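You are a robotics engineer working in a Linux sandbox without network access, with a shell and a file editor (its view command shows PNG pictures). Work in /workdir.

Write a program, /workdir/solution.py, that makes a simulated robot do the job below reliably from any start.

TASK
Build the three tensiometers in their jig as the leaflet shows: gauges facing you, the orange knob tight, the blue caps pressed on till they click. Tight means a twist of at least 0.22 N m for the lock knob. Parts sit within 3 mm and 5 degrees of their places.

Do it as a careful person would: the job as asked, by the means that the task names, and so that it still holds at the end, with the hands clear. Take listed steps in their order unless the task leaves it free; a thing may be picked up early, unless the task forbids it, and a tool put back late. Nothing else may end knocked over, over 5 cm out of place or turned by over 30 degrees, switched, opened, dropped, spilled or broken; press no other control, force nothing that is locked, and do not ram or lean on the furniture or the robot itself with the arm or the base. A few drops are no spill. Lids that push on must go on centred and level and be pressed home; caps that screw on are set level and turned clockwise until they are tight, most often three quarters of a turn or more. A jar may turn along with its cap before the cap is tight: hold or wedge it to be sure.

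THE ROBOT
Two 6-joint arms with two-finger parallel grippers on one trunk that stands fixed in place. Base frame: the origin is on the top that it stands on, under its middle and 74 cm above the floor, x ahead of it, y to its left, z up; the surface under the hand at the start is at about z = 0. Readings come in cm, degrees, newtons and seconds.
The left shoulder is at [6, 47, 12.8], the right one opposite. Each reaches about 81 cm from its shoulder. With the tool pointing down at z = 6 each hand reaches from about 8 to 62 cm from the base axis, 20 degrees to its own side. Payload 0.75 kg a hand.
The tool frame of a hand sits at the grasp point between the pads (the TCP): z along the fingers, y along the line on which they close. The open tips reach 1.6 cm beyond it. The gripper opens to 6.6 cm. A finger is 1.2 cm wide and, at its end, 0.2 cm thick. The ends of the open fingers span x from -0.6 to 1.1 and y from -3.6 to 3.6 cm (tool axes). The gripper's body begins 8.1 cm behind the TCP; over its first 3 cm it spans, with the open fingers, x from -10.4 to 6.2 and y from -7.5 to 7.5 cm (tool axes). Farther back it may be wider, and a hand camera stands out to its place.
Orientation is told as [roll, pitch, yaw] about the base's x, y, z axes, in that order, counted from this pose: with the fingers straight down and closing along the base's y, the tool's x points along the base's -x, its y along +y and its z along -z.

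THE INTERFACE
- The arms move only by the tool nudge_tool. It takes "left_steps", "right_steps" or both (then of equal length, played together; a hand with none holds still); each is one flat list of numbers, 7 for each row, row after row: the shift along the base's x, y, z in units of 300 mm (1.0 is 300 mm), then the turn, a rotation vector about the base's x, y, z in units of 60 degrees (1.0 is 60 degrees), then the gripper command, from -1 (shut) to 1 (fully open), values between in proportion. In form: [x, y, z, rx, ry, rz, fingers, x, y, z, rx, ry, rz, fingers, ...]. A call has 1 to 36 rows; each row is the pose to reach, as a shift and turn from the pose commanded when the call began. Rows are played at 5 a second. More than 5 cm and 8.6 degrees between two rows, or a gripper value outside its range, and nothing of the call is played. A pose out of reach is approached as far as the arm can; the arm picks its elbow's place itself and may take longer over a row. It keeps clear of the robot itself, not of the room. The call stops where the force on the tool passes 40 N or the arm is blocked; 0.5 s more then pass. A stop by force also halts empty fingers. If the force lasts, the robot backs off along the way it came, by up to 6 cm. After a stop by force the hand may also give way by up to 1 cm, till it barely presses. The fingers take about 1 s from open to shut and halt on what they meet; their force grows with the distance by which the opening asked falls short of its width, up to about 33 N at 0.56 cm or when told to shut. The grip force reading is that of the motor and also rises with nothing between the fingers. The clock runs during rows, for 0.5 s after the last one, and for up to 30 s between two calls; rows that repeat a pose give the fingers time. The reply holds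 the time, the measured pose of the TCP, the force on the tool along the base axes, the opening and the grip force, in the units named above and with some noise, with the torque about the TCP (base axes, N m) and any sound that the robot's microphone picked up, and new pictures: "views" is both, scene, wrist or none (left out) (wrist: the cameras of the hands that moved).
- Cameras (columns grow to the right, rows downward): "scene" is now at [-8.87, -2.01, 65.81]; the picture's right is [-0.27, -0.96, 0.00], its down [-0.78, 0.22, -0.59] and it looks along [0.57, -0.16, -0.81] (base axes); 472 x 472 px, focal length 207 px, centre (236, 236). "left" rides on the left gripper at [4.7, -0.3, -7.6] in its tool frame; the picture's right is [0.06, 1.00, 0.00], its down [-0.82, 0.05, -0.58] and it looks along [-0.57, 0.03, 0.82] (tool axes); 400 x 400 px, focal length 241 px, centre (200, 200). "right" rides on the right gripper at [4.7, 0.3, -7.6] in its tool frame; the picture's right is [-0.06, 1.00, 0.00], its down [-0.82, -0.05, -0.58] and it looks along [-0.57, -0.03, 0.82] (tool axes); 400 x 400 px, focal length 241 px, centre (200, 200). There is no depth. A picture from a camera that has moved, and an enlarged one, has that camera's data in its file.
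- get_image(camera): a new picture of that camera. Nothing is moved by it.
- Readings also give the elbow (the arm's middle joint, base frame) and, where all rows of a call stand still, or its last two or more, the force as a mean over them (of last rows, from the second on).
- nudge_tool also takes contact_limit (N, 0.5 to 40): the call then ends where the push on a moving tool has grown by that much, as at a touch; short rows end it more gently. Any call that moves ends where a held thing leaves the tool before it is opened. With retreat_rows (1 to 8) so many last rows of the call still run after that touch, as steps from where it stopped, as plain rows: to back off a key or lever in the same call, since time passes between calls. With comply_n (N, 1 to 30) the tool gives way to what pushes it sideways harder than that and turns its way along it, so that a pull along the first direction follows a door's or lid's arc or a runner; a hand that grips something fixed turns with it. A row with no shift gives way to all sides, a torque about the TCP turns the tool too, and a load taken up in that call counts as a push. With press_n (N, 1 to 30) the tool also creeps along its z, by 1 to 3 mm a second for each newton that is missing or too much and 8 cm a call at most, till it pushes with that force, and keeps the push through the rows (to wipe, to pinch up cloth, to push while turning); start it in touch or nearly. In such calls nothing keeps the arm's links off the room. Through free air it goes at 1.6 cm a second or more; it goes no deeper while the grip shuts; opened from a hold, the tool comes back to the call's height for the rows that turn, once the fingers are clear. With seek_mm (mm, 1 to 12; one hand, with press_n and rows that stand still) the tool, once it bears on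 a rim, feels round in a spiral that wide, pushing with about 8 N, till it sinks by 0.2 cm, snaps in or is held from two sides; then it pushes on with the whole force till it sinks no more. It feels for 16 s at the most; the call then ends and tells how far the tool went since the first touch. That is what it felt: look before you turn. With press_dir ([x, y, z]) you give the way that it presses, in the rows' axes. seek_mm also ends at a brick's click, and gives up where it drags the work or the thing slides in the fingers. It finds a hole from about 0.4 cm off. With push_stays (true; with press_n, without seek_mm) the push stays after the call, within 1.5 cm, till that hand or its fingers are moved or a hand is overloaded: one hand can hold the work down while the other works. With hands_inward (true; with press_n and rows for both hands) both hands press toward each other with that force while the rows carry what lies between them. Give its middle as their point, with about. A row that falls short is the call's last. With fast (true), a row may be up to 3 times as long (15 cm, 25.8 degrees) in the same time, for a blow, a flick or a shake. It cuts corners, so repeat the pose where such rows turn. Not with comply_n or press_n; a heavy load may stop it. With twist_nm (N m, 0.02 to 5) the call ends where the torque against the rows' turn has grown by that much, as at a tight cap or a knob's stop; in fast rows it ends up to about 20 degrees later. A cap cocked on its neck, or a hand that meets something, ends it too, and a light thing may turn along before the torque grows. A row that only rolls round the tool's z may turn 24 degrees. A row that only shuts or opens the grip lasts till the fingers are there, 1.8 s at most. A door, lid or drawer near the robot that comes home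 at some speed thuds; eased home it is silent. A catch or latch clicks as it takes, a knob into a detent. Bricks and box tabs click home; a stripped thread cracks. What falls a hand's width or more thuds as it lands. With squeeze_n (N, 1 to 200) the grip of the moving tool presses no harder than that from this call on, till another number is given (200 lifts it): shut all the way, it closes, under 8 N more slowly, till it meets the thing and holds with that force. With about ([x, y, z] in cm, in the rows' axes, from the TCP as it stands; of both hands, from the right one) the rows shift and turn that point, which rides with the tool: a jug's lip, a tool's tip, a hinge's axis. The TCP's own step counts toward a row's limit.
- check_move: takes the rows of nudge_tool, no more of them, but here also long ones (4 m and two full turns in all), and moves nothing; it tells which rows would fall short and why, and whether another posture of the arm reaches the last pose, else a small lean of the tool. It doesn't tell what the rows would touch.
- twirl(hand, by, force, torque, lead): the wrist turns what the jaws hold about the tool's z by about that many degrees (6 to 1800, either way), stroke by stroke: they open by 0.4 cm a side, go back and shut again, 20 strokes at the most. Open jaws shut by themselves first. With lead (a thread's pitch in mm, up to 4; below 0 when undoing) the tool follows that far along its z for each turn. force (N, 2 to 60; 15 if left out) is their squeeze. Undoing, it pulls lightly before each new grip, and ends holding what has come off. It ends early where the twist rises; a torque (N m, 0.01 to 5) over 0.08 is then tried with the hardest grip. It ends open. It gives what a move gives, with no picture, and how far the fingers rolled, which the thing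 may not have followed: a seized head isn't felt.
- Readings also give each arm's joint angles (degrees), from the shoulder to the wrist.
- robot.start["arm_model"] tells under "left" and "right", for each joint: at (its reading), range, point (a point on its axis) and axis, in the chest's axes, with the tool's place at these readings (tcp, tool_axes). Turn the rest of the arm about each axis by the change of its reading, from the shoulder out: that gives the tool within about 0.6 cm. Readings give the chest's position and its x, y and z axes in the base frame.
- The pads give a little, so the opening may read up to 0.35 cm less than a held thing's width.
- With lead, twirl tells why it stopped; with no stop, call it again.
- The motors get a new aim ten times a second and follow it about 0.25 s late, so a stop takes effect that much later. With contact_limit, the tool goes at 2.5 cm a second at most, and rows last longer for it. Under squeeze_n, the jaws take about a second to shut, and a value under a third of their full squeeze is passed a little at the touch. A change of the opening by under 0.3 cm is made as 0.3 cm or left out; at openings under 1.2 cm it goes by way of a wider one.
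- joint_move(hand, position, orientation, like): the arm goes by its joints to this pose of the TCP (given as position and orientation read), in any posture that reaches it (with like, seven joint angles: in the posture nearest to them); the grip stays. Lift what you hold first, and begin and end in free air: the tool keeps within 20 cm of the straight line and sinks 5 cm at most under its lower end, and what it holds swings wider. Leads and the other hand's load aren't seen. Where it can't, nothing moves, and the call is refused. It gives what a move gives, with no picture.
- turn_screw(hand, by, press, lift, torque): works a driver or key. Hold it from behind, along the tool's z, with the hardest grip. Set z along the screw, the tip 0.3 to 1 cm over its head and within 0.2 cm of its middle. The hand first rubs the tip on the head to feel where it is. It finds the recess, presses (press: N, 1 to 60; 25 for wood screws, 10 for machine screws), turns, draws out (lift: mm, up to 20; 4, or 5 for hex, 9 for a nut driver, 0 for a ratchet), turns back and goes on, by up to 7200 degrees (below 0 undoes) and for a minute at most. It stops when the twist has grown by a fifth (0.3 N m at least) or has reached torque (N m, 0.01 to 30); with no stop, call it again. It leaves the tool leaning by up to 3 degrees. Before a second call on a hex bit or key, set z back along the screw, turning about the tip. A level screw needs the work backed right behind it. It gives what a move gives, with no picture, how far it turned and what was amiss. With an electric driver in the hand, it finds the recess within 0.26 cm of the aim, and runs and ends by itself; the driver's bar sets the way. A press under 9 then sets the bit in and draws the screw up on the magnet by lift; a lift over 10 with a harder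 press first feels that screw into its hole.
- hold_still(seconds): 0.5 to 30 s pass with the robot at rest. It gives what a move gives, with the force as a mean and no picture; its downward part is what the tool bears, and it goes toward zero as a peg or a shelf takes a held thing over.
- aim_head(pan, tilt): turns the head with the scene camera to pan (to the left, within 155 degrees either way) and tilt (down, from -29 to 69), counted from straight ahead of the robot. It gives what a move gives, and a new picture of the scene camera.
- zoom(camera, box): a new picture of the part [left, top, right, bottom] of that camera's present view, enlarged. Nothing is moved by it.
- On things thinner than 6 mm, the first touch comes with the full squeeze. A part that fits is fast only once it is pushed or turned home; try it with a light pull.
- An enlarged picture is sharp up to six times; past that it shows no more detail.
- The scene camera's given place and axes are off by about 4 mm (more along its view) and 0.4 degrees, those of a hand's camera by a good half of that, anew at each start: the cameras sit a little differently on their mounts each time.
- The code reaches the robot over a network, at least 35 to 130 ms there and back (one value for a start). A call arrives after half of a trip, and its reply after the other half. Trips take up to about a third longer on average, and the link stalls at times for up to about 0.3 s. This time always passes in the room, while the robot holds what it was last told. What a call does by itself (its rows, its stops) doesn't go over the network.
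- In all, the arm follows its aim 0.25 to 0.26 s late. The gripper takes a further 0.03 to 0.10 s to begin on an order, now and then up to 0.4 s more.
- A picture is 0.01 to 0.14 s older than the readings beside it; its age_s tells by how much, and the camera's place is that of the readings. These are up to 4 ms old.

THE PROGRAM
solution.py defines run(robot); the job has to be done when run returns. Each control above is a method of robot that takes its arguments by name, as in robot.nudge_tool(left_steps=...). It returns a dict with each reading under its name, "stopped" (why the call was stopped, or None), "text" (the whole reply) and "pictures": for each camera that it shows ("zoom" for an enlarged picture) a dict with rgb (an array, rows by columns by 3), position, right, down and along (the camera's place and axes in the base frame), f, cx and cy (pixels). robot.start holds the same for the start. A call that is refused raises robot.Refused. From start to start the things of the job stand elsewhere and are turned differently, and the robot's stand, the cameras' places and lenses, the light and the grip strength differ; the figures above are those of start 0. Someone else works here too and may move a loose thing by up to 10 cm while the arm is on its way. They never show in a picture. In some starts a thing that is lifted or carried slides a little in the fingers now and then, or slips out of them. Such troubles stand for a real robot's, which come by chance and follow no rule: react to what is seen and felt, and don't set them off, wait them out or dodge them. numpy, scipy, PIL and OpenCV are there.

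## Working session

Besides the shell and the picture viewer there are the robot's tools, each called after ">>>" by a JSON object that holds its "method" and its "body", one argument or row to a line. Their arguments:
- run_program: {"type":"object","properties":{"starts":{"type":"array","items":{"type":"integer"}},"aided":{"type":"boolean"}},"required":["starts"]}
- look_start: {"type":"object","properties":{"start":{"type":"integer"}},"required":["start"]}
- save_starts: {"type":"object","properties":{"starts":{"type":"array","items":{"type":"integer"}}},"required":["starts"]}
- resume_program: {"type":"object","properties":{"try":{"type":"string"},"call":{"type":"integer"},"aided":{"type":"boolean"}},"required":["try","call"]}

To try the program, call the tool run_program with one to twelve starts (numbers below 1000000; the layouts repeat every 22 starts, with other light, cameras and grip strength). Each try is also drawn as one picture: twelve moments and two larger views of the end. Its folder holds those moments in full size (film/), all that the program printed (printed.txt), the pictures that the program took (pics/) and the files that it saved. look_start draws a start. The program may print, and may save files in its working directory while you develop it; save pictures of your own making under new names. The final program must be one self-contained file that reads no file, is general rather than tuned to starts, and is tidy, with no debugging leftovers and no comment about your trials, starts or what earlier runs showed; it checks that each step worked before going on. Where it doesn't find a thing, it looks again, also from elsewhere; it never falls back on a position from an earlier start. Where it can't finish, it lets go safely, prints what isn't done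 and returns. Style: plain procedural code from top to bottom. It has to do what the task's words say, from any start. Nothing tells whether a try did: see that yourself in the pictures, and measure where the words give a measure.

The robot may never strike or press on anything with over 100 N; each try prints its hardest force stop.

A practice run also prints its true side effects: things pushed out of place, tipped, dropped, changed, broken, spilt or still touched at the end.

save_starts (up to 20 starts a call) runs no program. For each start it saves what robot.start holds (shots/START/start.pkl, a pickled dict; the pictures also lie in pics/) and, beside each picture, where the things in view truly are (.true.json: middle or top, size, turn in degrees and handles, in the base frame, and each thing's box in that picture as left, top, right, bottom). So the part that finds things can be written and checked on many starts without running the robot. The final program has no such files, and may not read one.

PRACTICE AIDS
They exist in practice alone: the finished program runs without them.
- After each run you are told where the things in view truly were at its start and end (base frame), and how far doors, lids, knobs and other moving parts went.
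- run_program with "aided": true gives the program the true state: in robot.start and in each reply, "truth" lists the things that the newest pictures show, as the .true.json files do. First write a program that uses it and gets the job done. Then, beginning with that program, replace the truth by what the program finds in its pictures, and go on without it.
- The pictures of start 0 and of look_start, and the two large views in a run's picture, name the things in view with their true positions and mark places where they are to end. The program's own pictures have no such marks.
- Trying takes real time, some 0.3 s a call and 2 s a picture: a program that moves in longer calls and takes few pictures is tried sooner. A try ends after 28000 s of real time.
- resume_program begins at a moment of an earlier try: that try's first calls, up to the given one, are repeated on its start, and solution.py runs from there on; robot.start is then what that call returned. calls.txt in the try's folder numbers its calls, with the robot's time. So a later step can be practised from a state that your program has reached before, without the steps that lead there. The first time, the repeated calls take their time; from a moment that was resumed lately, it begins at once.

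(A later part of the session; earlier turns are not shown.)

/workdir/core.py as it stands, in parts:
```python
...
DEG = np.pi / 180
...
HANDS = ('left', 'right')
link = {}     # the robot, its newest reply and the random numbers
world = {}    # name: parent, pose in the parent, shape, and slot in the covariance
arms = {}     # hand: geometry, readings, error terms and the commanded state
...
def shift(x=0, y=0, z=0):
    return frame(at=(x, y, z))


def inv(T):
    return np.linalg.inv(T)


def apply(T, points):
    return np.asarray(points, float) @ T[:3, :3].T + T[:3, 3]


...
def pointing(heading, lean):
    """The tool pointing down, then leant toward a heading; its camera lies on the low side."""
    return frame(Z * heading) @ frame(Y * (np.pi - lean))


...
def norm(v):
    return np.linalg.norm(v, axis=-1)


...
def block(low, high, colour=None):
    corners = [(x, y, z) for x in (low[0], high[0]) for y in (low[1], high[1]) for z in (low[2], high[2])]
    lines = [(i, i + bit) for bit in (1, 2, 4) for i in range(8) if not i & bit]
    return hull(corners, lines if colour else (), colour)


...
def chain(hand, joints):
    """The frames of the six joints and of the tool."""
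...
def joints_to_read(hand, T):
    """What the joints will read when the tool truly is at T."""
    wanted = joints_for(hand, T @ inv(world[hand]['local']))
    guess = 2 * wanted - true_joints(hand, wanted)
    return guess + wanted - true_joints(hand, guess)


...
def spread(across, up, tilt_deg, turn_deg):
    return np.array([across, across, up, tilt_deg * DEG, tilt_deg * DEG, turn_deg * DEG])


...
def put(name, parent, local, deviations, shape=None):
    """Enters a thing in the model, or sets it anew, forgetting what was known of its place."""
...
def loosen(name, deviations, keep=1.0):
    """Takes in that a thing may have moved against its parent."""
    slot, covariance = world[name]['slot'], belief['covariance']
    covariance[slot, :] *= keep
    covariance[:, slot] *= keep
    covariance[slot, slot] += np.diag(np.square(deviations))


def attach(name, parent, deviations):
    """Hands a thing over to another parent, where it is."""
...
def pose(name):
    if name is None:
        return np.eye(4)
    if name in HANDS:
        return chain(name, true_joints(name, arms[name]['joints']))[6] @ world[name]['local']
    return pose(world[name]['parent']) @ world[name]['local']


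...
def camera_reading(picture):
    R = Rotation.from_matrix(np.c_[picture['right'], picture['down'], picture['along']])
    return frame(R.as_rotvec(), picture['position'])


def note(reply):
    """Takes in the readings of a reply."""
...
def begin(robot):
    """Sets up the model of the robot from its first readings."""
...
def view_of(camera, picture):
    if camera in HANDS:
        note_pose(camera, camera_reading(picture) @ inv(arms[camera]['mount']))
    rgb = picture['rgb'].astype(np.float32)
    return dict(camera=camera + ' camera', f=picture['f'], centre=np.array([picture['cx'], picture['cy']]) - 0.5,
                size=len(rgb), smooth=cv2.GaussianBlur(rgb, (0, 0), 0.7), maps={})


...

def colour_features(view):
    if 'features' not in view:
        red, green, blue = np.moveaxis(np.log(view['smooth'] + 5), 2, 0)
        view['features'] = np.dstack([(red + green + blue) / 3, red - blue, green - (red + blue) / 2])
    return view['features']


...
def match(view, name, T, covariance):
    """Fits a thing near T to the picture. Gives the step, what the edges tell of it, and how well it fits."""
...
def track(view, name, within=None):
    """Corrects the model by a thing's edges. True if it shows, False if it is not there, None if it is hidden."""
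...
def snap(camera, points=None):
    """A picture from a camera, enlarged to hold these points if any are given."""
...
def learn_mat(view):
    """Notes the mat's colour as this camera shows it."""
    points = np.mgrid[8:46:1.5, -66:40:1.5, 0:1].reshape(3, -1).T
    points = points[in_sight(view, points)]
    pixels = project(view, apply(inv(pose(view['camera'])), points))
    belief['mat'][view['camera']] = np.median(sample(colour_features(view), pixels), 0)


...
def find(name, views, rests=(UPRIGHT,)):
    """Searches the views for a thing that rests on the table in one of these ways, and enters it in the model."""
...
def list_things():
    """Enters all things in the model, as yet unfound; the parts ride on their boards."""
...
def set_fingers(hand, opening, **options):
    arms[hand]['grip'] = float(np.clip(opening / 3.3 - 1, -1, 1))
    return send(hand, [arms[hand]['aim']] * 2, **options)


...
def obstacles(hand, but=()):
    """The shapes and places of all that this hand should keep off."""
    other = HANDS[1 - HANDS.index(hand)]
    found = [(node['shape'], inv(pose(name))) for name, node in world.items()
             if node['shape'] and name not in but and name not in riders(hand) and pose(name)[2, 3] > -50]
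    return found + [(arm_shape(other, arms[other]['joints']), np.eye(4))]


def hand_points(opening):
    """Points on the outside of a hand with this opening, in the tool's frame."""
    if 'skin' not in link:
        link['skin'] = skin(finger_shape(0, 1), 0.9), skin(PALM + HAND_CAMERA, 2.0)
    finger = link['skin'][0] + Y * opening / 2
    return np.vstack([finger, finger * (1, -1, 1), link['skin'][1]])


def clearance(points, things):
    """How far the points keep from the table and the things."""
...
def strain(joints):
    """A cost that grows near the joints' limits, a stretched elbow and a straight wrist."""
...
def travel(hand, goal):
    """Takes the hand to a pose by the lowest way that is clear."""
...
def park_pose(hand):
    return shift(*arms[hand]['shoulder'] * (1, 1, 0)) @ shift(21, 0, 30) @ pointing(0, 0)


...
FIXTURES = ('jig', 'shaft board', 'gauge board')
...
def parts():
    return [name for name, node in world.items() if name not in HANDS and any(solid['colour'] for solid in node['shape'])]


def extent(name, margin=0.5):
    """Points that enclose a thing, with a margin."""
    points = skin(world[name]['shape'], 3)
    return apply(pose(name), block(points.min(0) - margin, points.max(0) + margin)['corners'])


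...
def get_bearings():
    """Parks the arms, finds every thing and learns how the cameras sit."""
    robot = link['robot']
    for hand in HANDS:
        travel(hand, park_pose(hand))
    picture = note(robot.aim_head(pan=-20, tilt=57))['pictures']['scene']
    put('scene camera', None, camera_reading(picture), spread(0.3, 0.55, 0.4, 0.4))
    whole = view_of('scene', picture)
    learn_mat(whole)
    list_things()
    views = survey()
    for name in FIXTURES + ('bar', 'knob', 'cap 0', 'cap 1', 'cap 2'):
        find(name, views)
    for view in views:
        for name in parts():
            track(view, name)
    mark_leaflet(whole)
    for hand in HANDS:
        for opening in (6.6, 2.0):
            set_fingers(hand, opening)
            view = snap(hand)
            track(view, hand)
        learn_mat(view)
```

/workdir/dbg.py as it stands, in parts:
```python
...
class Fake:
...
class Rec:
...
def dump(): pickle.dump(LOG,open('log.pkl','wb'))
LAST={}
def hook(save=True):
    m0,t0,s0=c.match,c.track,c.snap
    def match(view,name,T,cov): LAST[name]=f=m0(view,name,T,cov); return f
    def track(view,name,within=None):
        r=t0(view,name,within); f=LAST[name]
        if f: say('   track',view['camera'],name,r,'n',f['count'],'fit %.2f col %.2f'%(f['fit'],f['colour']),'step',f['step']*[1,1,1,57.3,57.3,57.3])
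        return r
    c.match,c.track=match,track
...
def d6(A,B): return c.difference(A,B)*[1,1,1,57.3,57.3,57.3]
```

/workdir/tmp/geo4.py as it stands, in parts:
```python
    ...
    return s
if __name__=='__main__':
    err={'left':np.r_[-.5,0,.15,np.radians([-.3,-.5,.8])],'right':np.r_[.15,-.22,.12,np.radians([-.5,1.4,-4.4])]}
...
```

View /workdir/tmp/a.png

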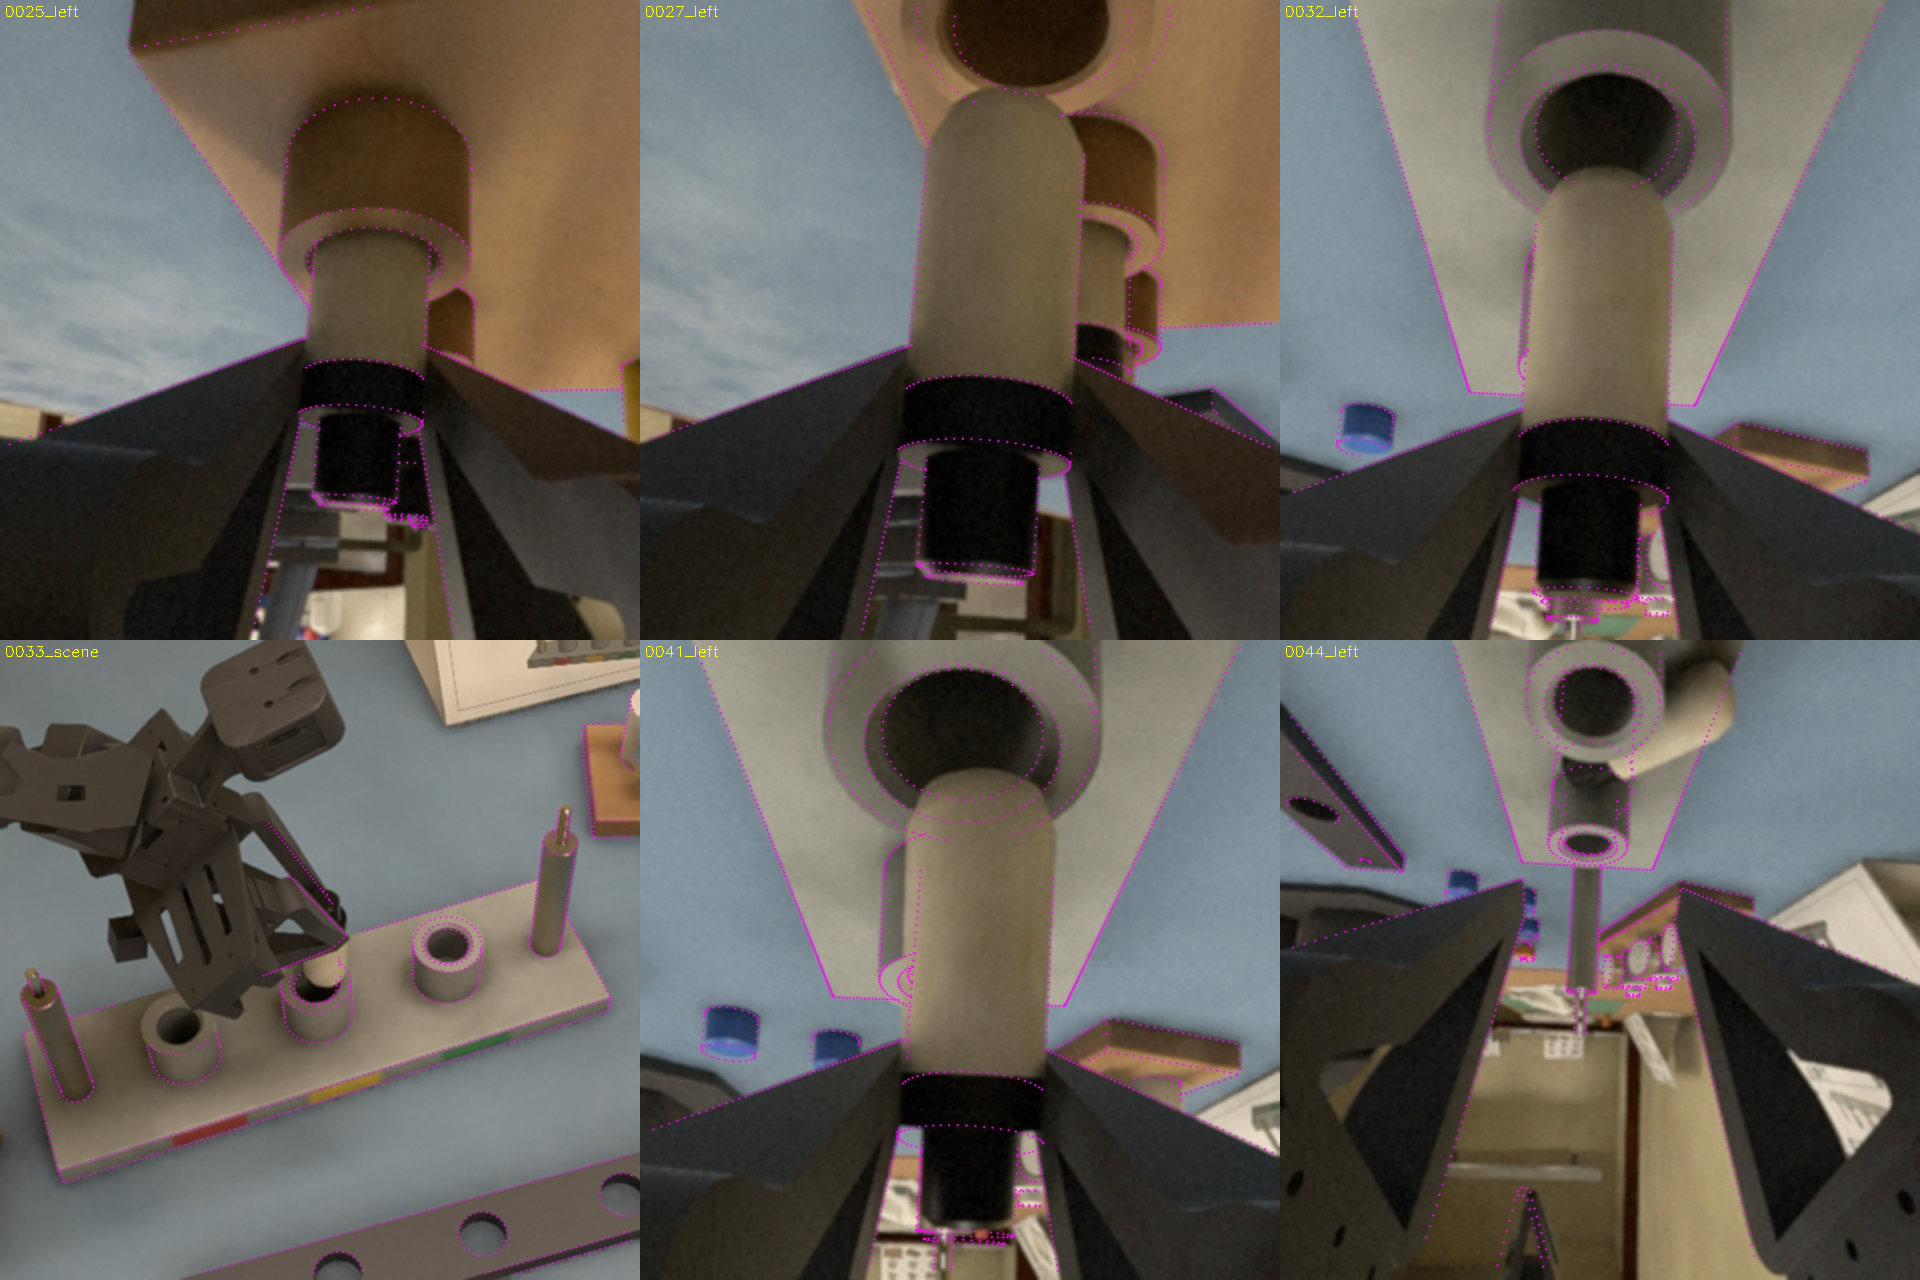

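```bash
cd /workdir && python3 - <<'E'
import pickle
L=pickle.load(open('runs/009_start0/log.pkl','rb'))
for l in L[22:46]+L[60:77]:
    t=[(x['name'][-5:],x['centre'],x['tilt']) for x in l['r'].get('truth',[]) if ('tip' in x['name'] or 'shaft' in x['name'][-5:]) and (x['centre'][1]<0 or abs(x['centre'][1]-24.9)<1)]
    print(l['n'],l['call'],t,l['r'].get('left_position'))
E
```

```text
22 nudge_tool [('s tip', [26.5, 24.9, 4.9], 0)] [26.67, 25.12, 7.03]
23 zoom [('s tip', [26.5, 24.9, 4.9], 0)] None
24 nudge_tool [('s tip', [26.4, 24.9, 4.9], 2)] [26.73, 25.07, 7.08]
25 zoom [('s tip', [26.4, 24.9, 4.9], 2)] None
26 nudge_tool [('s tip', [26.1, 25.1, 8.2], 2)] [26.37, 25.3, 10.42]
27 zoom [('s tip', [26.1, 25.1, 8.2], 2)] None
28 zoom [('s tip', [26.1, 25.1, 8.2], 2)] None
29 nudge_tool [('s tip', [30.4, -12.6, 10.9], 0)] [30.56, -12.17, 13.21]
30 zoom [('s tip', [30.4, -12.6, 10.9], 0)] None
31 nudge_tool [('s tip', [30.5, -12.7, 8.2], 2)] [30.68, -12.33, 10.45]
32 zoom [('s tip', [30.5, -12.7, 8.2], 2)] None
33 zoom [('s tip', [30.5, -12.7, 8.2], 2)] None
34 nudge_tool [('s tip', [30.8, -13.0, 8.4], 1)] [30.97, -12.59, 10.62]
35 nudge_tool [('s tip', [30.7, -12.6, 7.7], 2)] [30.85, -12.23, 9.99]
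36 nudge_tool [('s tip', [30.6, -12.6, 7.8], 2)] [30.75, -12.21, 10.05]
37 nudge_tool [('s tip', [30.7, -12.7, 7.7], 3)] [30.85, -12.34, 10.0]
38 nudge_tool [('s tip', [30.7, -12.9, 7.8], 6)] [30.85, -12.62, 10.03]
39 nudge_tool [('s tip', [30.7, -13.2, 7.8], 11)] [30.93, -12.95, 9.99]
40 nudge_tool [('s tip', [30.8, -13.4, 7.8], 15)] [30.94, -13.17, 9.94]
41 zoom [('s tip', [30.8, -13.4, 7.8], 15)] None
42 nudge_tool [('s tip', [31.4, -15.2, 4.6], 143)] [31.08, -12.28, 6.61]
43 nudge_tool [('s tip', [32.2, -14.8, 2.7], 90)] [31.12, -11.99, 11.28]
44 zoom [('s tip', [32.2, -14.8, 2.7], 90)] None
45 zoom [('s tip', [32.2, -14.8, 2.7], 90)] None
60 nudge_tool [('s tip', [32.2, -14.8, 2.7], 90), ('shaft', [30.2, -12.0, 16.4], 1)] [30.33, -11.36, 17.52]
61 zoom [('s tip', [32.2, -14.8, 2.7], 90), ('shaft', [30.2, -12.0, 16.4], 1)] None
62 nudge_tool [('s tip', [32.2, -14.8, 2.7], 90), ('shaft', [30.2, -11.9, 13.8], 1)] [30.42, -11.17, 14.92]
63 zoom [('s tip', [32.2, -14.8, 2.7], 90), ('shaft', [30.2, -11.9, 13.8], 1)] None
64 zoom [('s tip', [32.2, -14.8, 2.7], 90), ('shaft', [30.2, -11.9, 13.7], 1)] None
65 nudge_tool [('s tip', [32.2, -14.8, 2.7], 90), ('shaft', [30.2, -12.0, 13.5], 1)] [30.4, -11.28, 14.6]
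66 nudge_tool [('s tip', [32.2, -14.8, 2.7], 90), ('shaft', [30.2, -12.0, 13.5], 1)] [30.41, -11.29, 14.6]
67 nudge_tool [('s tip', [32.2, -14.8, 2.7], 90), ('shaft', [30.2, -12.0, 13.5], 1)] [30.41, -11.29, 14.6]
68 nudge_tool [('s tip', [32.2, -14.8, 2.7], 90), ('shaft', [30.3, -11.9, 12.9], 1)] [30.48, -11.25, 14.03]
69 nudge_tool [('s tip', [32.2, -14.8, 2.7], 90), ('shaft', [30.2, -11.9, 12.3], 1)] [30.47, -11.19, 13.4]
70 nudge_tool [('s tip', [32.2, -14.8, 2.7], 90), ('shaft', [30.3, -11.9, 11.9], 1)] [30.52, -11.19, 13.03]
71 nudge_tool [('s tip', [32.2, -14.8, 2.7], 90), ('shaft', [30.2, -12.0, 11.5], 1)] [30.43, -11.36, 12.56]
72 zoom [('s tip', [32.2, -14.8, 2.7], 90), ('shaft', [30.2, -12.0, 11.4], 1)] None
73 nudge_tool [('s tip', [32.2, -14.8, 2.7], 90), ('shaft', [30.5, -12.0, 6.4], 0)] [30.49, -11.4, 12.6]
74 nudge_tool [('s tip', [32.2, -14.8, 2.7], 90), ('shaft', [30.5, -12.0, 6.4], 0)] [30.44, -11.23, 17.71]
75 zoom [('s tip', [32.2, -14.8, 2.7], 90), ('shaft', [30.5, -12.0, 6.4], 0)] None
76 zoom [('s tip', [32.2, -14.8, 2.7], 90), ('shaft', [30.5, -12.0, 6.4], 0)] None
```

```bash
cd /workdir && cat > tmp/rep9.py <<'E'
import sys,re; sys.path.insert(0,'/workdir')
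from dbg import *
import dbg,core as c
from core import *
L=pickle.load(open('runs/009_start0/log.pkl','rb'))
class Seq:
    def __init__(s): s.start=L[0]['r']; s.i=0
    def __getattr__(s,n):
        def f(**k):
            s.i+=1; assert L[s.i]['call']==n,(s.i,n,L[s.i]['call']); return L[s.i]['r']
        return f
rb=Seq(); begin(rb); get_bearings(); hook(); dbg.say=lambda *a:None
print('jig',pose('jig')[:3,3],'board',pose('shaft board')[:3,3],'cam',d6(inv(arms['left']['mount'])@world['left camera']['local'],np.eye(4)))
ev={}
for line in open('runs/009_start0/log.txt'):
    m=re.match(r'(\d+)\s+track (\w+) camera (.*?) (True|False)',line)
    if m: ev.setdefault(int(m[1]),[]).append(m[3])
for l in L[rb.i+1:42]:
    n=l['n']
    if l['call']!='zoom': note(l['r']); continue
    if n==25: attach('tip 0','left',spread(.1,.1,2,0))
    if n in(27,30): loosen('tip 0',spread(.05,.05,2,0))
    v=view_of(l['args']['camera'],l['r']['pictures']['zoom'])
    for name in ev.get(n,[]):
        r=c.track(v,name)
        if name in('jig','shaft board','tip 0') and LAST[name]:
            f=LAST[name]; print('   ',name,r,'free step',np.linalg.solve(f['information']+np.diag(spread(1,1,5,5)**-2),f['pull'])*[1,1,1,57.3,57.3,57.3])
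    t=[x['centre'] for x in l['r']['truth'] if 'tip' in x['name']]; e=apply(pose('tip 0'),(0,0,3.25))
    print(n,'tip',e,'err',min((e-np.array(t)),key=norm) if t else '','jig',pose('jig')[:3,3],'board',pose('shaft board')[:2,3],'\n     errs',arms['left']['errors']/DEG,'res',d6(world['left']['local'],np.eye(4)))
E
OMP_NUM_THREADS=1 python3 tmp/rep9.py | sed 's/  */ /g'
```

```text
jig [ 31.43 -12.49 0. ] board [28.31 17.11 -0. ] cam [-0.17 -0.14 -0.44 -0.06 0.21 -0.15]
 shaft board True free step [-0.99 -0.57 0.35 -1.38 -0.74 -0.61]
 jig False free step [ 0.01 0.52 0.15 0.12 -0.54 -0.49]
 tip 0 True free step [ 0.06 0.13 0.09 -0.22 0.1 -0.09]
17 tip [27.09 24.89 4.82] err [ 0.59 -0.01 -0.08] jig [ 31.3 -12.19 0. ] board [28.08 17.42] 
 errs [-0.01 0.91 -1.06 0.72 -0.33 -1.54 0. 0.03 -0.06 0.09 0.03 0. ] res [ 0. 0.01 -0. 0.03 0.08 -0.01]
 shaft board True free step [ 0.03 -0.03 -0.05 -0.29 -0.15 -0.23]
 tip 0 True free step [ 0.05 0.05 0.06 -0.01 -0.01 -0.03]
19 tip [27. 24.95 4.84] err [ 0.5 0.05 -0.06] jig [ 31.25 -12.11 0. ] board [27.99 17.49] 
 errs [ 0.01 0.63 -0.58 0.64 -0.53 -1.64 0. 0.02 -0.09 0.19 -0.12 0. ] res [-0.02 0. -0.01 0.01 0.11 -0.05]
 shaft board True free step [ 0.01 -0.08 -0.08 -0.28 -0.23 -0.13]
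 tip 0 True free step [ 0.04 0.1 0.01 0.65 -0.2 0.02]
23 tip [26.79 25.03 4.85] err [ 0.29 0.13 -0.05] jig [ 31.11 -12.03 0. ] board [27.78 17.56] 
 errs [ 0.02 0.24 -0. 0.59 -0.72 -1.75 0. -0. -0.09 0.16 -0.18 0. ] res [-0.04 -0. -0.04 0.03 0.14 -0.09]
 shaft board True free step [ 0.01 0.02 0.01 -0.01 -0.21 0.1 ]
 tip 0 True free step [ 0.13 -0.11 0.1 -1.37 -1.29 -0.17]
25 tip [26.8 25.2 4.96] err [0.4 0.3 0.06] jig [ 31.1 -12.04 0. ] board [27.76 17.56] 
 errs [-0.01 0.23 0.03 0.59 -0.73 -1.8 0. 0. -0.1 0.15 -0.24 0. ] res [-0.04 -0. -0.04 0.06 0.13 -0.1 ]
 tip 0 True free step [ 0.03 0.1 0.01 0.42 -0.06 -0.59]
27 tip [26.5 25.46 8.32] err [0.4 0.36 0.12] jig [ 31.1 -12.04 0. ] board [27.77 17.56] 
 errs [-0.01 0.23 0.02 0.59 -0.73 -1.8 0. 0. -0.1 0.16 -0.24 0. ] res [-0.03 -0. -0.03 0.05 0.11 -0.09]
 shaft board True free step [-0.05 0.13 -0.12 -0.21 -0.16 0.32]
 tip 0 False free step [ 0.11 0.07 -0.43 -1.12 0.44 0. ]
28 tip [26.53 25.48 8.32] err [0.43 0.38 0.12] jig [ 31.17 -12.04 0. ] board [27.81 17.58] 
 errs [ 0.03 0.26 0.02 0.59 -0.74 -1.88 0. 0. -0.12 0.18 -0.27 0. ] res [-0.03 -0.01 -0.03 0.04 0.1 -0.09]
 jig True free step [-0.33 -0.23 0.13 -0.59 0.83 0.4 ]
 tip 0 True free step [-0.1 -0.03 -0.12 -2.35 1.56 0.1 ]
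30 tip [ 31.11 -11.96 11.13] err [0.71 0.64 0.23] jig [ 31.2 -11.86 0. ] board [27.85 17.77] 
 errs [ 0.35 0.29 0.03 1.14 -0.39 -1.5 0. -0. -0.11 -0.45 0.09 0. ] res [ 0. -0.01 -0.01 -0.07 0.07 0.14]
 jig True free step [ 0.03 0.04 0.04 -0.04 0.04 0.11]
 tip 0 True free step [-0.02 0.03 -0.04 0.6 0.19 -0.37]
32 tip [ 31.24 -12.16 8.36] err [0.74 0.54 0.16] jig [ 31.22 -11.87 0. ] board [27.87 17.76] 
 errs [ 0.33 0.31 -0.01 1.12 -0.38 -1.48 0. 0.01 -0.12 -0.37 0.06 0. ] res [-0.01 -0.02 -0. -0.05 0.07 0.16]
 jig True free step [-0.17 0.05 0.28 0.05 0.08 0.06]
33 tip [ 31.25 -12.14 8.36] err [0.75 0.56 0.16] jig [ 31.22 -11.85 0. ] board [27.87 17.76] 
 errs [ 0.34 0.3 -0. 1.11 -0.39 -1.48 0. 0. -0.12 -0.38 0.07 0. ] res [-0. -0.02 -0.01 -0.05 0.08 0.15]
 jig True free step [-0.02 -0.08 0.04 -0.02 0.18 -0.02]
 tip 0 False free step [ 0.03 -0.05 0.01 -0.6 0.11 -0.1 ]
41 tip [ 31.52 -13.05 7.79] err [ 0.72 0.35 -0.01] jig [ 31.19 -11.86 0. ] board [27.82 17.74] 
 errs [ 0.3 0.19 0.06 1.11 -0.56 -1.43 0. 0.01 -0.09 -0.51 -0.08 0. ] res [ 0.03 -0.02 -0.03 -0.07 0.11 0.18]
```

```bash
cd /workdir && cat > solution.py <<'E'
import sys; sys.path.insert(0, '/workdir')
from dbg import *
import dbg, core as c
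from core import *
rng = np.random.default_rng(1)
def visit(hand, target, dist, size):
    things, pts = obstacles(hand), hand_points(6.6)
    for k in range(300):
        R = pointing(rng.uniform(-np.pi, np.pi), rng.uniform(0, 55) * DEG); M = arms[hand]['mount']
        T = shift(*(target - apply(R @ M, np.array([0, -.4, 1]) * dist * (1 + k / 300) / 1.08))) @ R
        q = joints_to_read(hand, T); w = chain(hand, q)[4][:3, 3]
        if strain(q) < 2 and clearance(apply(T, pts), things) > 2 and norm(w[:2]) > 22:
            if travel(hand, T): break
    for P in (None, target + block((-size,) * 3, (size,) * 3)['corners']):
        v = snap(hand, P)
        for n in FIXTURES + ('bar',):
            track(v, n)
def run(robot):
    try:
        rb = Rec(robot); begin(rb); get_bearings()
        at = lambda n, *p: apply(pose(n), p)
        for h in HANDS:
            set_fingers(h, 6.6)
        for d in (24, 12, 9):
            for t, s in ((at('jig', 0, 7.5, 4), 2.3), (at('tip 0', 0, 0, 4), 2.5), (at('green shaft', 0, 0, 10), 2), (at('tip 2', 0, 0, 4), 2.5), (at('red shaft', 0, 0, 4), 3.5), (at('jig', 0, 13.5, 10.5), 1.8)):
                visit('left', t, d, s)
        travel('left', park_pose('left'))
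        for d in (24, 12, 9):
            for t, s in ((at('jig', 0, -7.5, 4), 2.3), (at('jig', 0, -13.5, 11), 1.8), (at('bar', 0, -10.5, 1), 4), (at('cap 1', 0, 0, 1), 1.6), (at('knob', 0, 0, 1), 1.8), (at('head 0', -1, 0, 3), 3), (at('head 1', -1, 0, 3), 3)):
                visit('right', t, d, s)
        travel('right', park_pose('right'))
        for n in ('jig', 'shaft board', 'gauge board', 'bar'):
            snap('scene', extent(n, 2))
        out = []
        for z in (8, 20, 32):
            for y in (20, 10, 0):
                p = np.array(link['reply']['left_position']); rows = []
                for x in [30] + list(range(22, 2, -2)):
                    rows += list((np.array([x, y, z]) - p) / 30) + [0, 0, 0, 1]
                out.append('%d %d: %s' % (y, z, robot.check_move(left_steps=[float(v) for v in rows])['text']))
        open('check.txt', 'w').write('\n'.join(out))
    finally:
        dump()
E
```

```text
(no output)
```

>>> {"method": "run_program", "body": {
  "starts": [0,2,5]
}}

```text
start 0: the program ran to its end; ended at 248 s after 152 calls; force stops 0; side effects: none; picture: runs/010_start0/film.png
truly, at the start (base frame, cm): porous tip middle [26.5, 24.9, 4.9], turned 153.0 degrees; tensiometer shaft middle [31.2, 15.6, 5.4], turned 153.0 degrees; gauge head middle [40.6, -36.9, 4.4], turned -96.0 degrees; porous tip middle [23.7, 19.4, 4.9], turned 153.0 degrees; tensiometer shaft middle [28.4, 10.0, 6.4], turned 153.0 degrees; gauge head middle [38.3, -43.1, 4.4], turned -119.0 degrees; porous tip middle [20.9, 13.8, 4.9], turned 153.0 degrees; tensiometer shaft middle [34.0, 21.1, 7.4], turned 153.0 degrees; gauge head middle [35.9, -49.9, 4.4], turned -104.0 degrees; steady bar middle [15.5, -15.7, 0.6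], turned -93.0 degrees; filler cap middle [20.2, -33.6, 0.9], turned -180.0 degrees; filler cap middle [24.8, -36.2, 0.9], turned -167.0 degrees; filler cap middle [24.2, -44.7, 0.9], turned -178.0 degrees; lock knob middle [22.4, -54.6, 1.1], turned 167.0 degrees; shaft board middle [27.4, 17.5, 1.8], turned -117.0 degrees; gauge board middle [38.1, -43.2, 1.5], turned -110.0 degrees
truly, at the end (base frame, cm): porous tip middle [26.5, 24.9, 4.9], turned 153.0 degrees; tensiometer shaft middle [31.2, 15.6, 5.4], turned 153.0 degrees; gauge head middle [40.6, -36.9, 4.4], turned -96.0 degrees; porous tip middle [23.7, 19.4, 4.9], turned 153.0 degrees; tensiometer shaft middle [28.4, 10.0, 6.4], turned 153.0 degrees; gauge head middle [38.3, -43.1, 4.4], turned -119.0 degrees; porous tip middle [20.9, 13.8, 4.9], turned 153.0 degrees; tensiometer shaft middle [34.0, 21.1, 7.4], turned 153.0 degrees; gauge head middle [35.9, -49.9, 4.4], turned -104.0 degrees; steady bar middle [15.5, -15.7, 0.6], turned -93.0 degrees; filler cap middle [20.2, -33.6, 0.9], turned -180.0 degrees; filler cap middle [24.8, -36.2, 0.9], turned -167.0 degrees; filler cap middle [24.2, -44.7, 0.9], turned -178.0 degrees; lock knob middle [22.4, -54.6, 1.1], turned 167.0 degrees; gauge board middle [38.1, -43.2, 1.5], turned -110.0 degrees; leaflet middle [58.3, -48.1, 13.3], turned -92.0 degrees

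start 2: the program ran to its end; ended at 289 s after 154 calls; force stops 0; side effects: none; picture: runs/010_start2/film.png
truly, at the start (base frame, cm): porous tip middle [20.3, 25.6, 4.9], turned -177.0 degrees; tensiometer shaft middle [29.0, 19.8, 5.4], turned -177.0 degrees; gauge head middle [40.5, -38.6, 4.4], turned -83.0 degrees; porous tip middle [20.6, 19.4, 4.9], turned -177.0 degrees; tensiometer shaft middle [29.3, 13.6, 6.4], turned -177.0 degrees; gauge head middle [39.6, -45.2, 4.4], turned -106.0 degrees; porous tip middle [20.9, 13.2, 4.9], turned -177.0 degrees; tensiometer shaft middle [28.7, 26.0, 7.4], turned -177.0 degrees; gauge head middle [38.7, -52.4, 4.4], turned -91.0 degrees; steady bar middle [21.0, -10.5, 0.6], turned -96.0 degrees; filler cap middle [22.4, -32.2, 0.9], turned 163.0 degrees; filler cap middle [31.0, -36.2, 0.9], turned 160.0 degrees; filler cap middle [19.8, -40.5, 0.9], turned 162.0 degrees; lock knob middle [24.0, -49.9, 1.1], turned 153.0 degrees; shaft board middle [24.8, 19.6, 1.8], turned -87.0 degrees; gauge board middle [39.4, -45.3, 1.5], turned -97.0 degrees
truly, at the end (base frame, cm): porous tip middle [20.3, 25.6, 4.9], turned -177.0 degrees; tensiometer shaft middle [29.0, 19.8, 5.4], turned -177.0 degrees; gauge head middle [40.5, -38.6, 4.4], turned -83.0 degrees; porous tip middle [20.6, 19.4, 4.9], turned -177.0 degrees; tensiometer shaft middle [29.3, 13.6, 6.4], turned -177.0 degrees; gauge head middle [39.6, -45.2, 4.4], turned -106.0 degrees; porous tip middle [20.9, 13.2, 4.9], turned -177.0 degrees; tensiometer shaft middle [28.7, 26.0, 7.4], turned -177.0 degrees; gauge head middle [38.7, -52.4, 4.4], turned -91.0 degrees; steady bar middle [21.0, -10.5, 0.6], turned -96.0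 degrees; filler cap middle [22.4, -32.2, 0.9], turned 163.0 degrees; filler cap middle [31.0, -36.2, 0.9], turned 160.0 degrees; filler cap middle [19.8, -40.5, 0.9], turned 162.0 degrees; lock knob middle [24.0, -49.9, 1.1], turned 153.0 degrees; gauge board middle [39.4, -45.3, 1.5], turned -97.0 degrees; leaflet middle [57.1, -47.0, 13.3], turned -90.0 degrees

start 5: the program ran to its end; ended at 319 s after 161 calls; force stops 0; side effects: none; picture: runs/010_start5/film.png
truly, at the start (base frame, cm): porous tip middle [21.5, 24.7, 4.9], turned -171.0 degrees; tensiometer shaft middle [30.8, 19.9, 5.4], turned -171.0 degrees; gauge head middle [35.3, -36.0, 4.4], turned -53.0 degrees; porous tip middle [22.5, 18.6, 4.9], turned -171.0 degrees; tensiometer shaft middle [31.8, 13.8, 6.4], turned -171.0 degrees; gauge head middle [37.9, -42.1, 4.4], turned -76.0 degrees; porous tip middle [23.5, 12.4, 4.9], turned -171.0 degrees; tensiometer shaft middle [29.8, 26.0, 7.4], turned -171.0 degrees; gauge head middle [40.7, -48.7, 4.4], turned -61.0 degrees; steady bar middle [16.7, -11.6, 0.6], turned -104.0 degrees; filler cap middle [26.4, -37.5, 0.9], turned 169.0 degrees; filler cap middle [11.0, -35.2, 0.9], turned -164.0 degrees; filler cap middle [17.3, -34.9, 0.9], turned -168.0 degrees; lock knob middle [22.4, -51.8, 1.1], turned -174.0 degrees; shaft board middle [26.6, 19.2, 1.8], turned -81.0 degrees; gauge board middle [37.7, -42.3, 1.5], turned -67.0 degrees
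truly, at the end (base frame, cm): porous tip middle [21.5, 24.7, 4.9], turned -171.0 degrees; tensiometer shaft middle [30.8, 19.9, 5.4], turned -171.0 degrees; gauge head middle [35.3, -36.0, 4.4], turned -53.0 degrees; porous tip middle [22.5, 18.6, 4.9], turned -171.0 degrees; tensiometer shaft middle [31.8, 13.8, 6.4], turned -171.0 degrees; gauge head middle [37.9, -42.1, 4.4], turned -76.0 degrees; porous tip middle [23.5, 12.4, 4.9], turned -171.0 degrees; tensiometer shaft middle [29.8, 26.0, 7.4], turned -171.0 degrees; gauge head middle [40.7, -48.7, 4.4], turned -61.0 degrees; steady bar middle [16.7, -11.6, 0.6], turned -104.0 degrees; filler cap middle [26.4, -37.5, 0.9], turned 169.0 degrees; filler cap middle [11.0, -35.2, 0.9], turned -164.0 degrees; filler cap middle [17.3, -34.9, 0.9], turned -168.0 degrees; lock knob middle [22.4, -51.8, 1.1], turned -174.0 degrees; gauge board middle [37.7, -42.3, 1.5], turned -67.0 degrees; leaflet middle [58.9, -41.2, 13.3], turned -88.0 degrees
```

```bash
cd /workdir && cat runs/010_start*/log.txt | cut -c1-200 | head; grep -v '^left_\|^right_' runs/010_start0/check.txt | cut -c1-420 | head -20
cat > tmp/calib.py <<'E'
import sys,re,copy; sys.path.insert(0,'/workdir')
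from dbg import *
import dbg,core as c
from core import *
def replay(d):
    L=pickle.load(open(f'runs/{d}/log.pkl','rb'))
    begin(Fake(L[0]['r'])); views=[]; tiles=[]; mats=set()
    for l in L[1:]:
        r=l['r']
        if l['call']!='zoom': note(r)
        if l['call']=='aim_head':
            p=r['pictures']['scene']; put('scene camera',None,camera_reading(p),spread(.3,.55,.4,.4)); learn_mat(view_of('scene',p)); list_things()
        if l['call']=='zoom':
            cam=l['args']['camera']; v=view_of(cam,r['pictures']['zoom']); v['n']=l['n']; v['joints']={h:arms[h]['joints'].copy() for h in HANDS}; v['open']={h:arms[h]['opening'] for h in HANDS}; v['hand']=cam
            views.append(v)
            if len(views)==3:
                for n in FIXTURES+('bar','knob','cap 0','cap 1','cap 2'): find(n,views)
                for w in views:
                    for n in parts(): track(w,n)
            elif len(views)>3:
                if cam in HANDS and cam not in mats: learn_mat(v); mats.add(cam)
                if len(views)<8: track(v,cam)
                else:
                    for n in parts(): track(v,n)
            v['res']={h:world[h]['local'].copy() for h in HANDS}
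    for v in views: v['maps']={}; v.pop('features',None)
    return views
if __name__=='__main__':
    c.agrees=lambda f:f['fit']>.45
    for d in sys.argv[1:]:
        V=replay(d); pickle.dump((V,world,arms,belief),open(f'tmp/cal_{d}.pkl','wb')); print(d,len(V),pose('jig')[:2,3],pose('shaft board')[:2,3])
E
export OMP_NUM_THREADS=1; (python3 tmp/calib.py 010_start0 010_start5 & python3 tmp/calib.py 010_start2; wait)
```

```text
84   text: right hand out of reach, approached as far as the arm can: row 14 (row 14: the arm would meet the robot's body; short by 0.5 cm and 2.0 degrees)
108   text: right hand out of reach, approached as far as the arm can: row 19 (row 19: the arm would meet the robot's body; short by 1.6 cm and 0.0 degrees)
124   text: right hand out of reach, approached as far as the arm can: row 18 (row 18: the arm would meet the robot's body; short by 0.4 cm and 2.0 degrees)
130   text: right hand out of reach, approached as far as the arm can: row 20 (row 20: the arm would meet the robot's body; short by 1.2 cm and 0.0 degrees)
38   text: left hand out of reach, approached as far as the arm can: row 12 (row 12: the arm would meet the robot's body; short by 2.1 cm and 6.0 degrees)
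104   text: right hand out of reach, approached as far as the arm can: row 4 (row 4: the arm would meet the robot's body; short by 1.4 cm and 0.0 degrees)
129   text: right hand out of reach, approached as far as the arm can: row 18 (row 18: the arm would meet the robot's body; short by 1.1 cm and 0.0 degrees)
138   text: right hand out of reach, approached as far as the arm can: row 21 (row 21: the arm would meet the robot's body; short by 0.4 cm and 0.0 degrees)
20 8: left hand would fall short: row 8, 9, 10, 11 (row 8: the arm would meet the robot's body; short by 2.2 cm and 0.0 degrees; no clear posture reaches the last pose from here; it does with the tool turned by [-21.0, 22.0, 0.0] degrees about the base axes)
10 8: left hand would fall short: row 6, 7, 8, 9, 10, 11 (row 6: the arm would meet the robot's body; short by 0.5 cm and 0.0 degrees; no clear posture reaches the last pose from here)
0 8: left hand would fall short: row 5, 6, 7, 8, 9, 10, 11 (row 5: the arm would meet the robot's body; short by 0.7 cm and 0.0 degrees; no clear posture reaches the last pose from here)
20 20: left hand would fall short: row 8, 9, 10, 11 (row 8: the arm would meet the robot's body; short by 2.2 cm and 0.0 degrees; no clear posture reaches the last pose from here; it does with the tool turned by [-21.0, 22.0, 0.0] degrees about the base axes)
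10 20: left hand would fall short: row 6, 7, 8, 9, 10, 11 (row 6: the arm would meet the robot's body; short by 0.5 cm and 0.0 degrees; no clear posture reaches the last pose from here)
0 20: left hand would fall short: row 5, 6, 7, 8, 9, 10, 11 (row 5: the arm would meet the robot's body; short by 0.8 cm and 0.0 degrees; no clear posture reaches the last pose from here)
20 32: left hand would fall short: row 8, 9, 10, 11 (row 8: the arm would meet the robot's body; short by 2.2 cm and 0.0 degrees; no clear posture reaches the last pose from here; it does with the tool turned by [-21.0, 22.0, 0.0] degrees about the base axes)
10 32: left hand would fall short: row 6, 7, 8, 9, 10, 11 (row 6: the arm would meet the robot's body; short by 0.5 cm and 0.0 degrees; no clear posture reaches the last pose from here)
0 32: left hand would fall short: row 1, 2, 3, 4, 5, 6, 7, 8, 9, 10, 11 (row 1: joint 5 at its end (1 is at the shoulder); short by 6.9 cm and 0.0 degrees; no clear posture reaches the last pose from here)
010_start2 89 [ 30.83 -11.32] [24.22 20.21]
010_start0 89 [ 30.57 -11.91] [27.6 17.7]
010_start5 89 [ 31.09 -12.43] [27.16 18.9 ]
```

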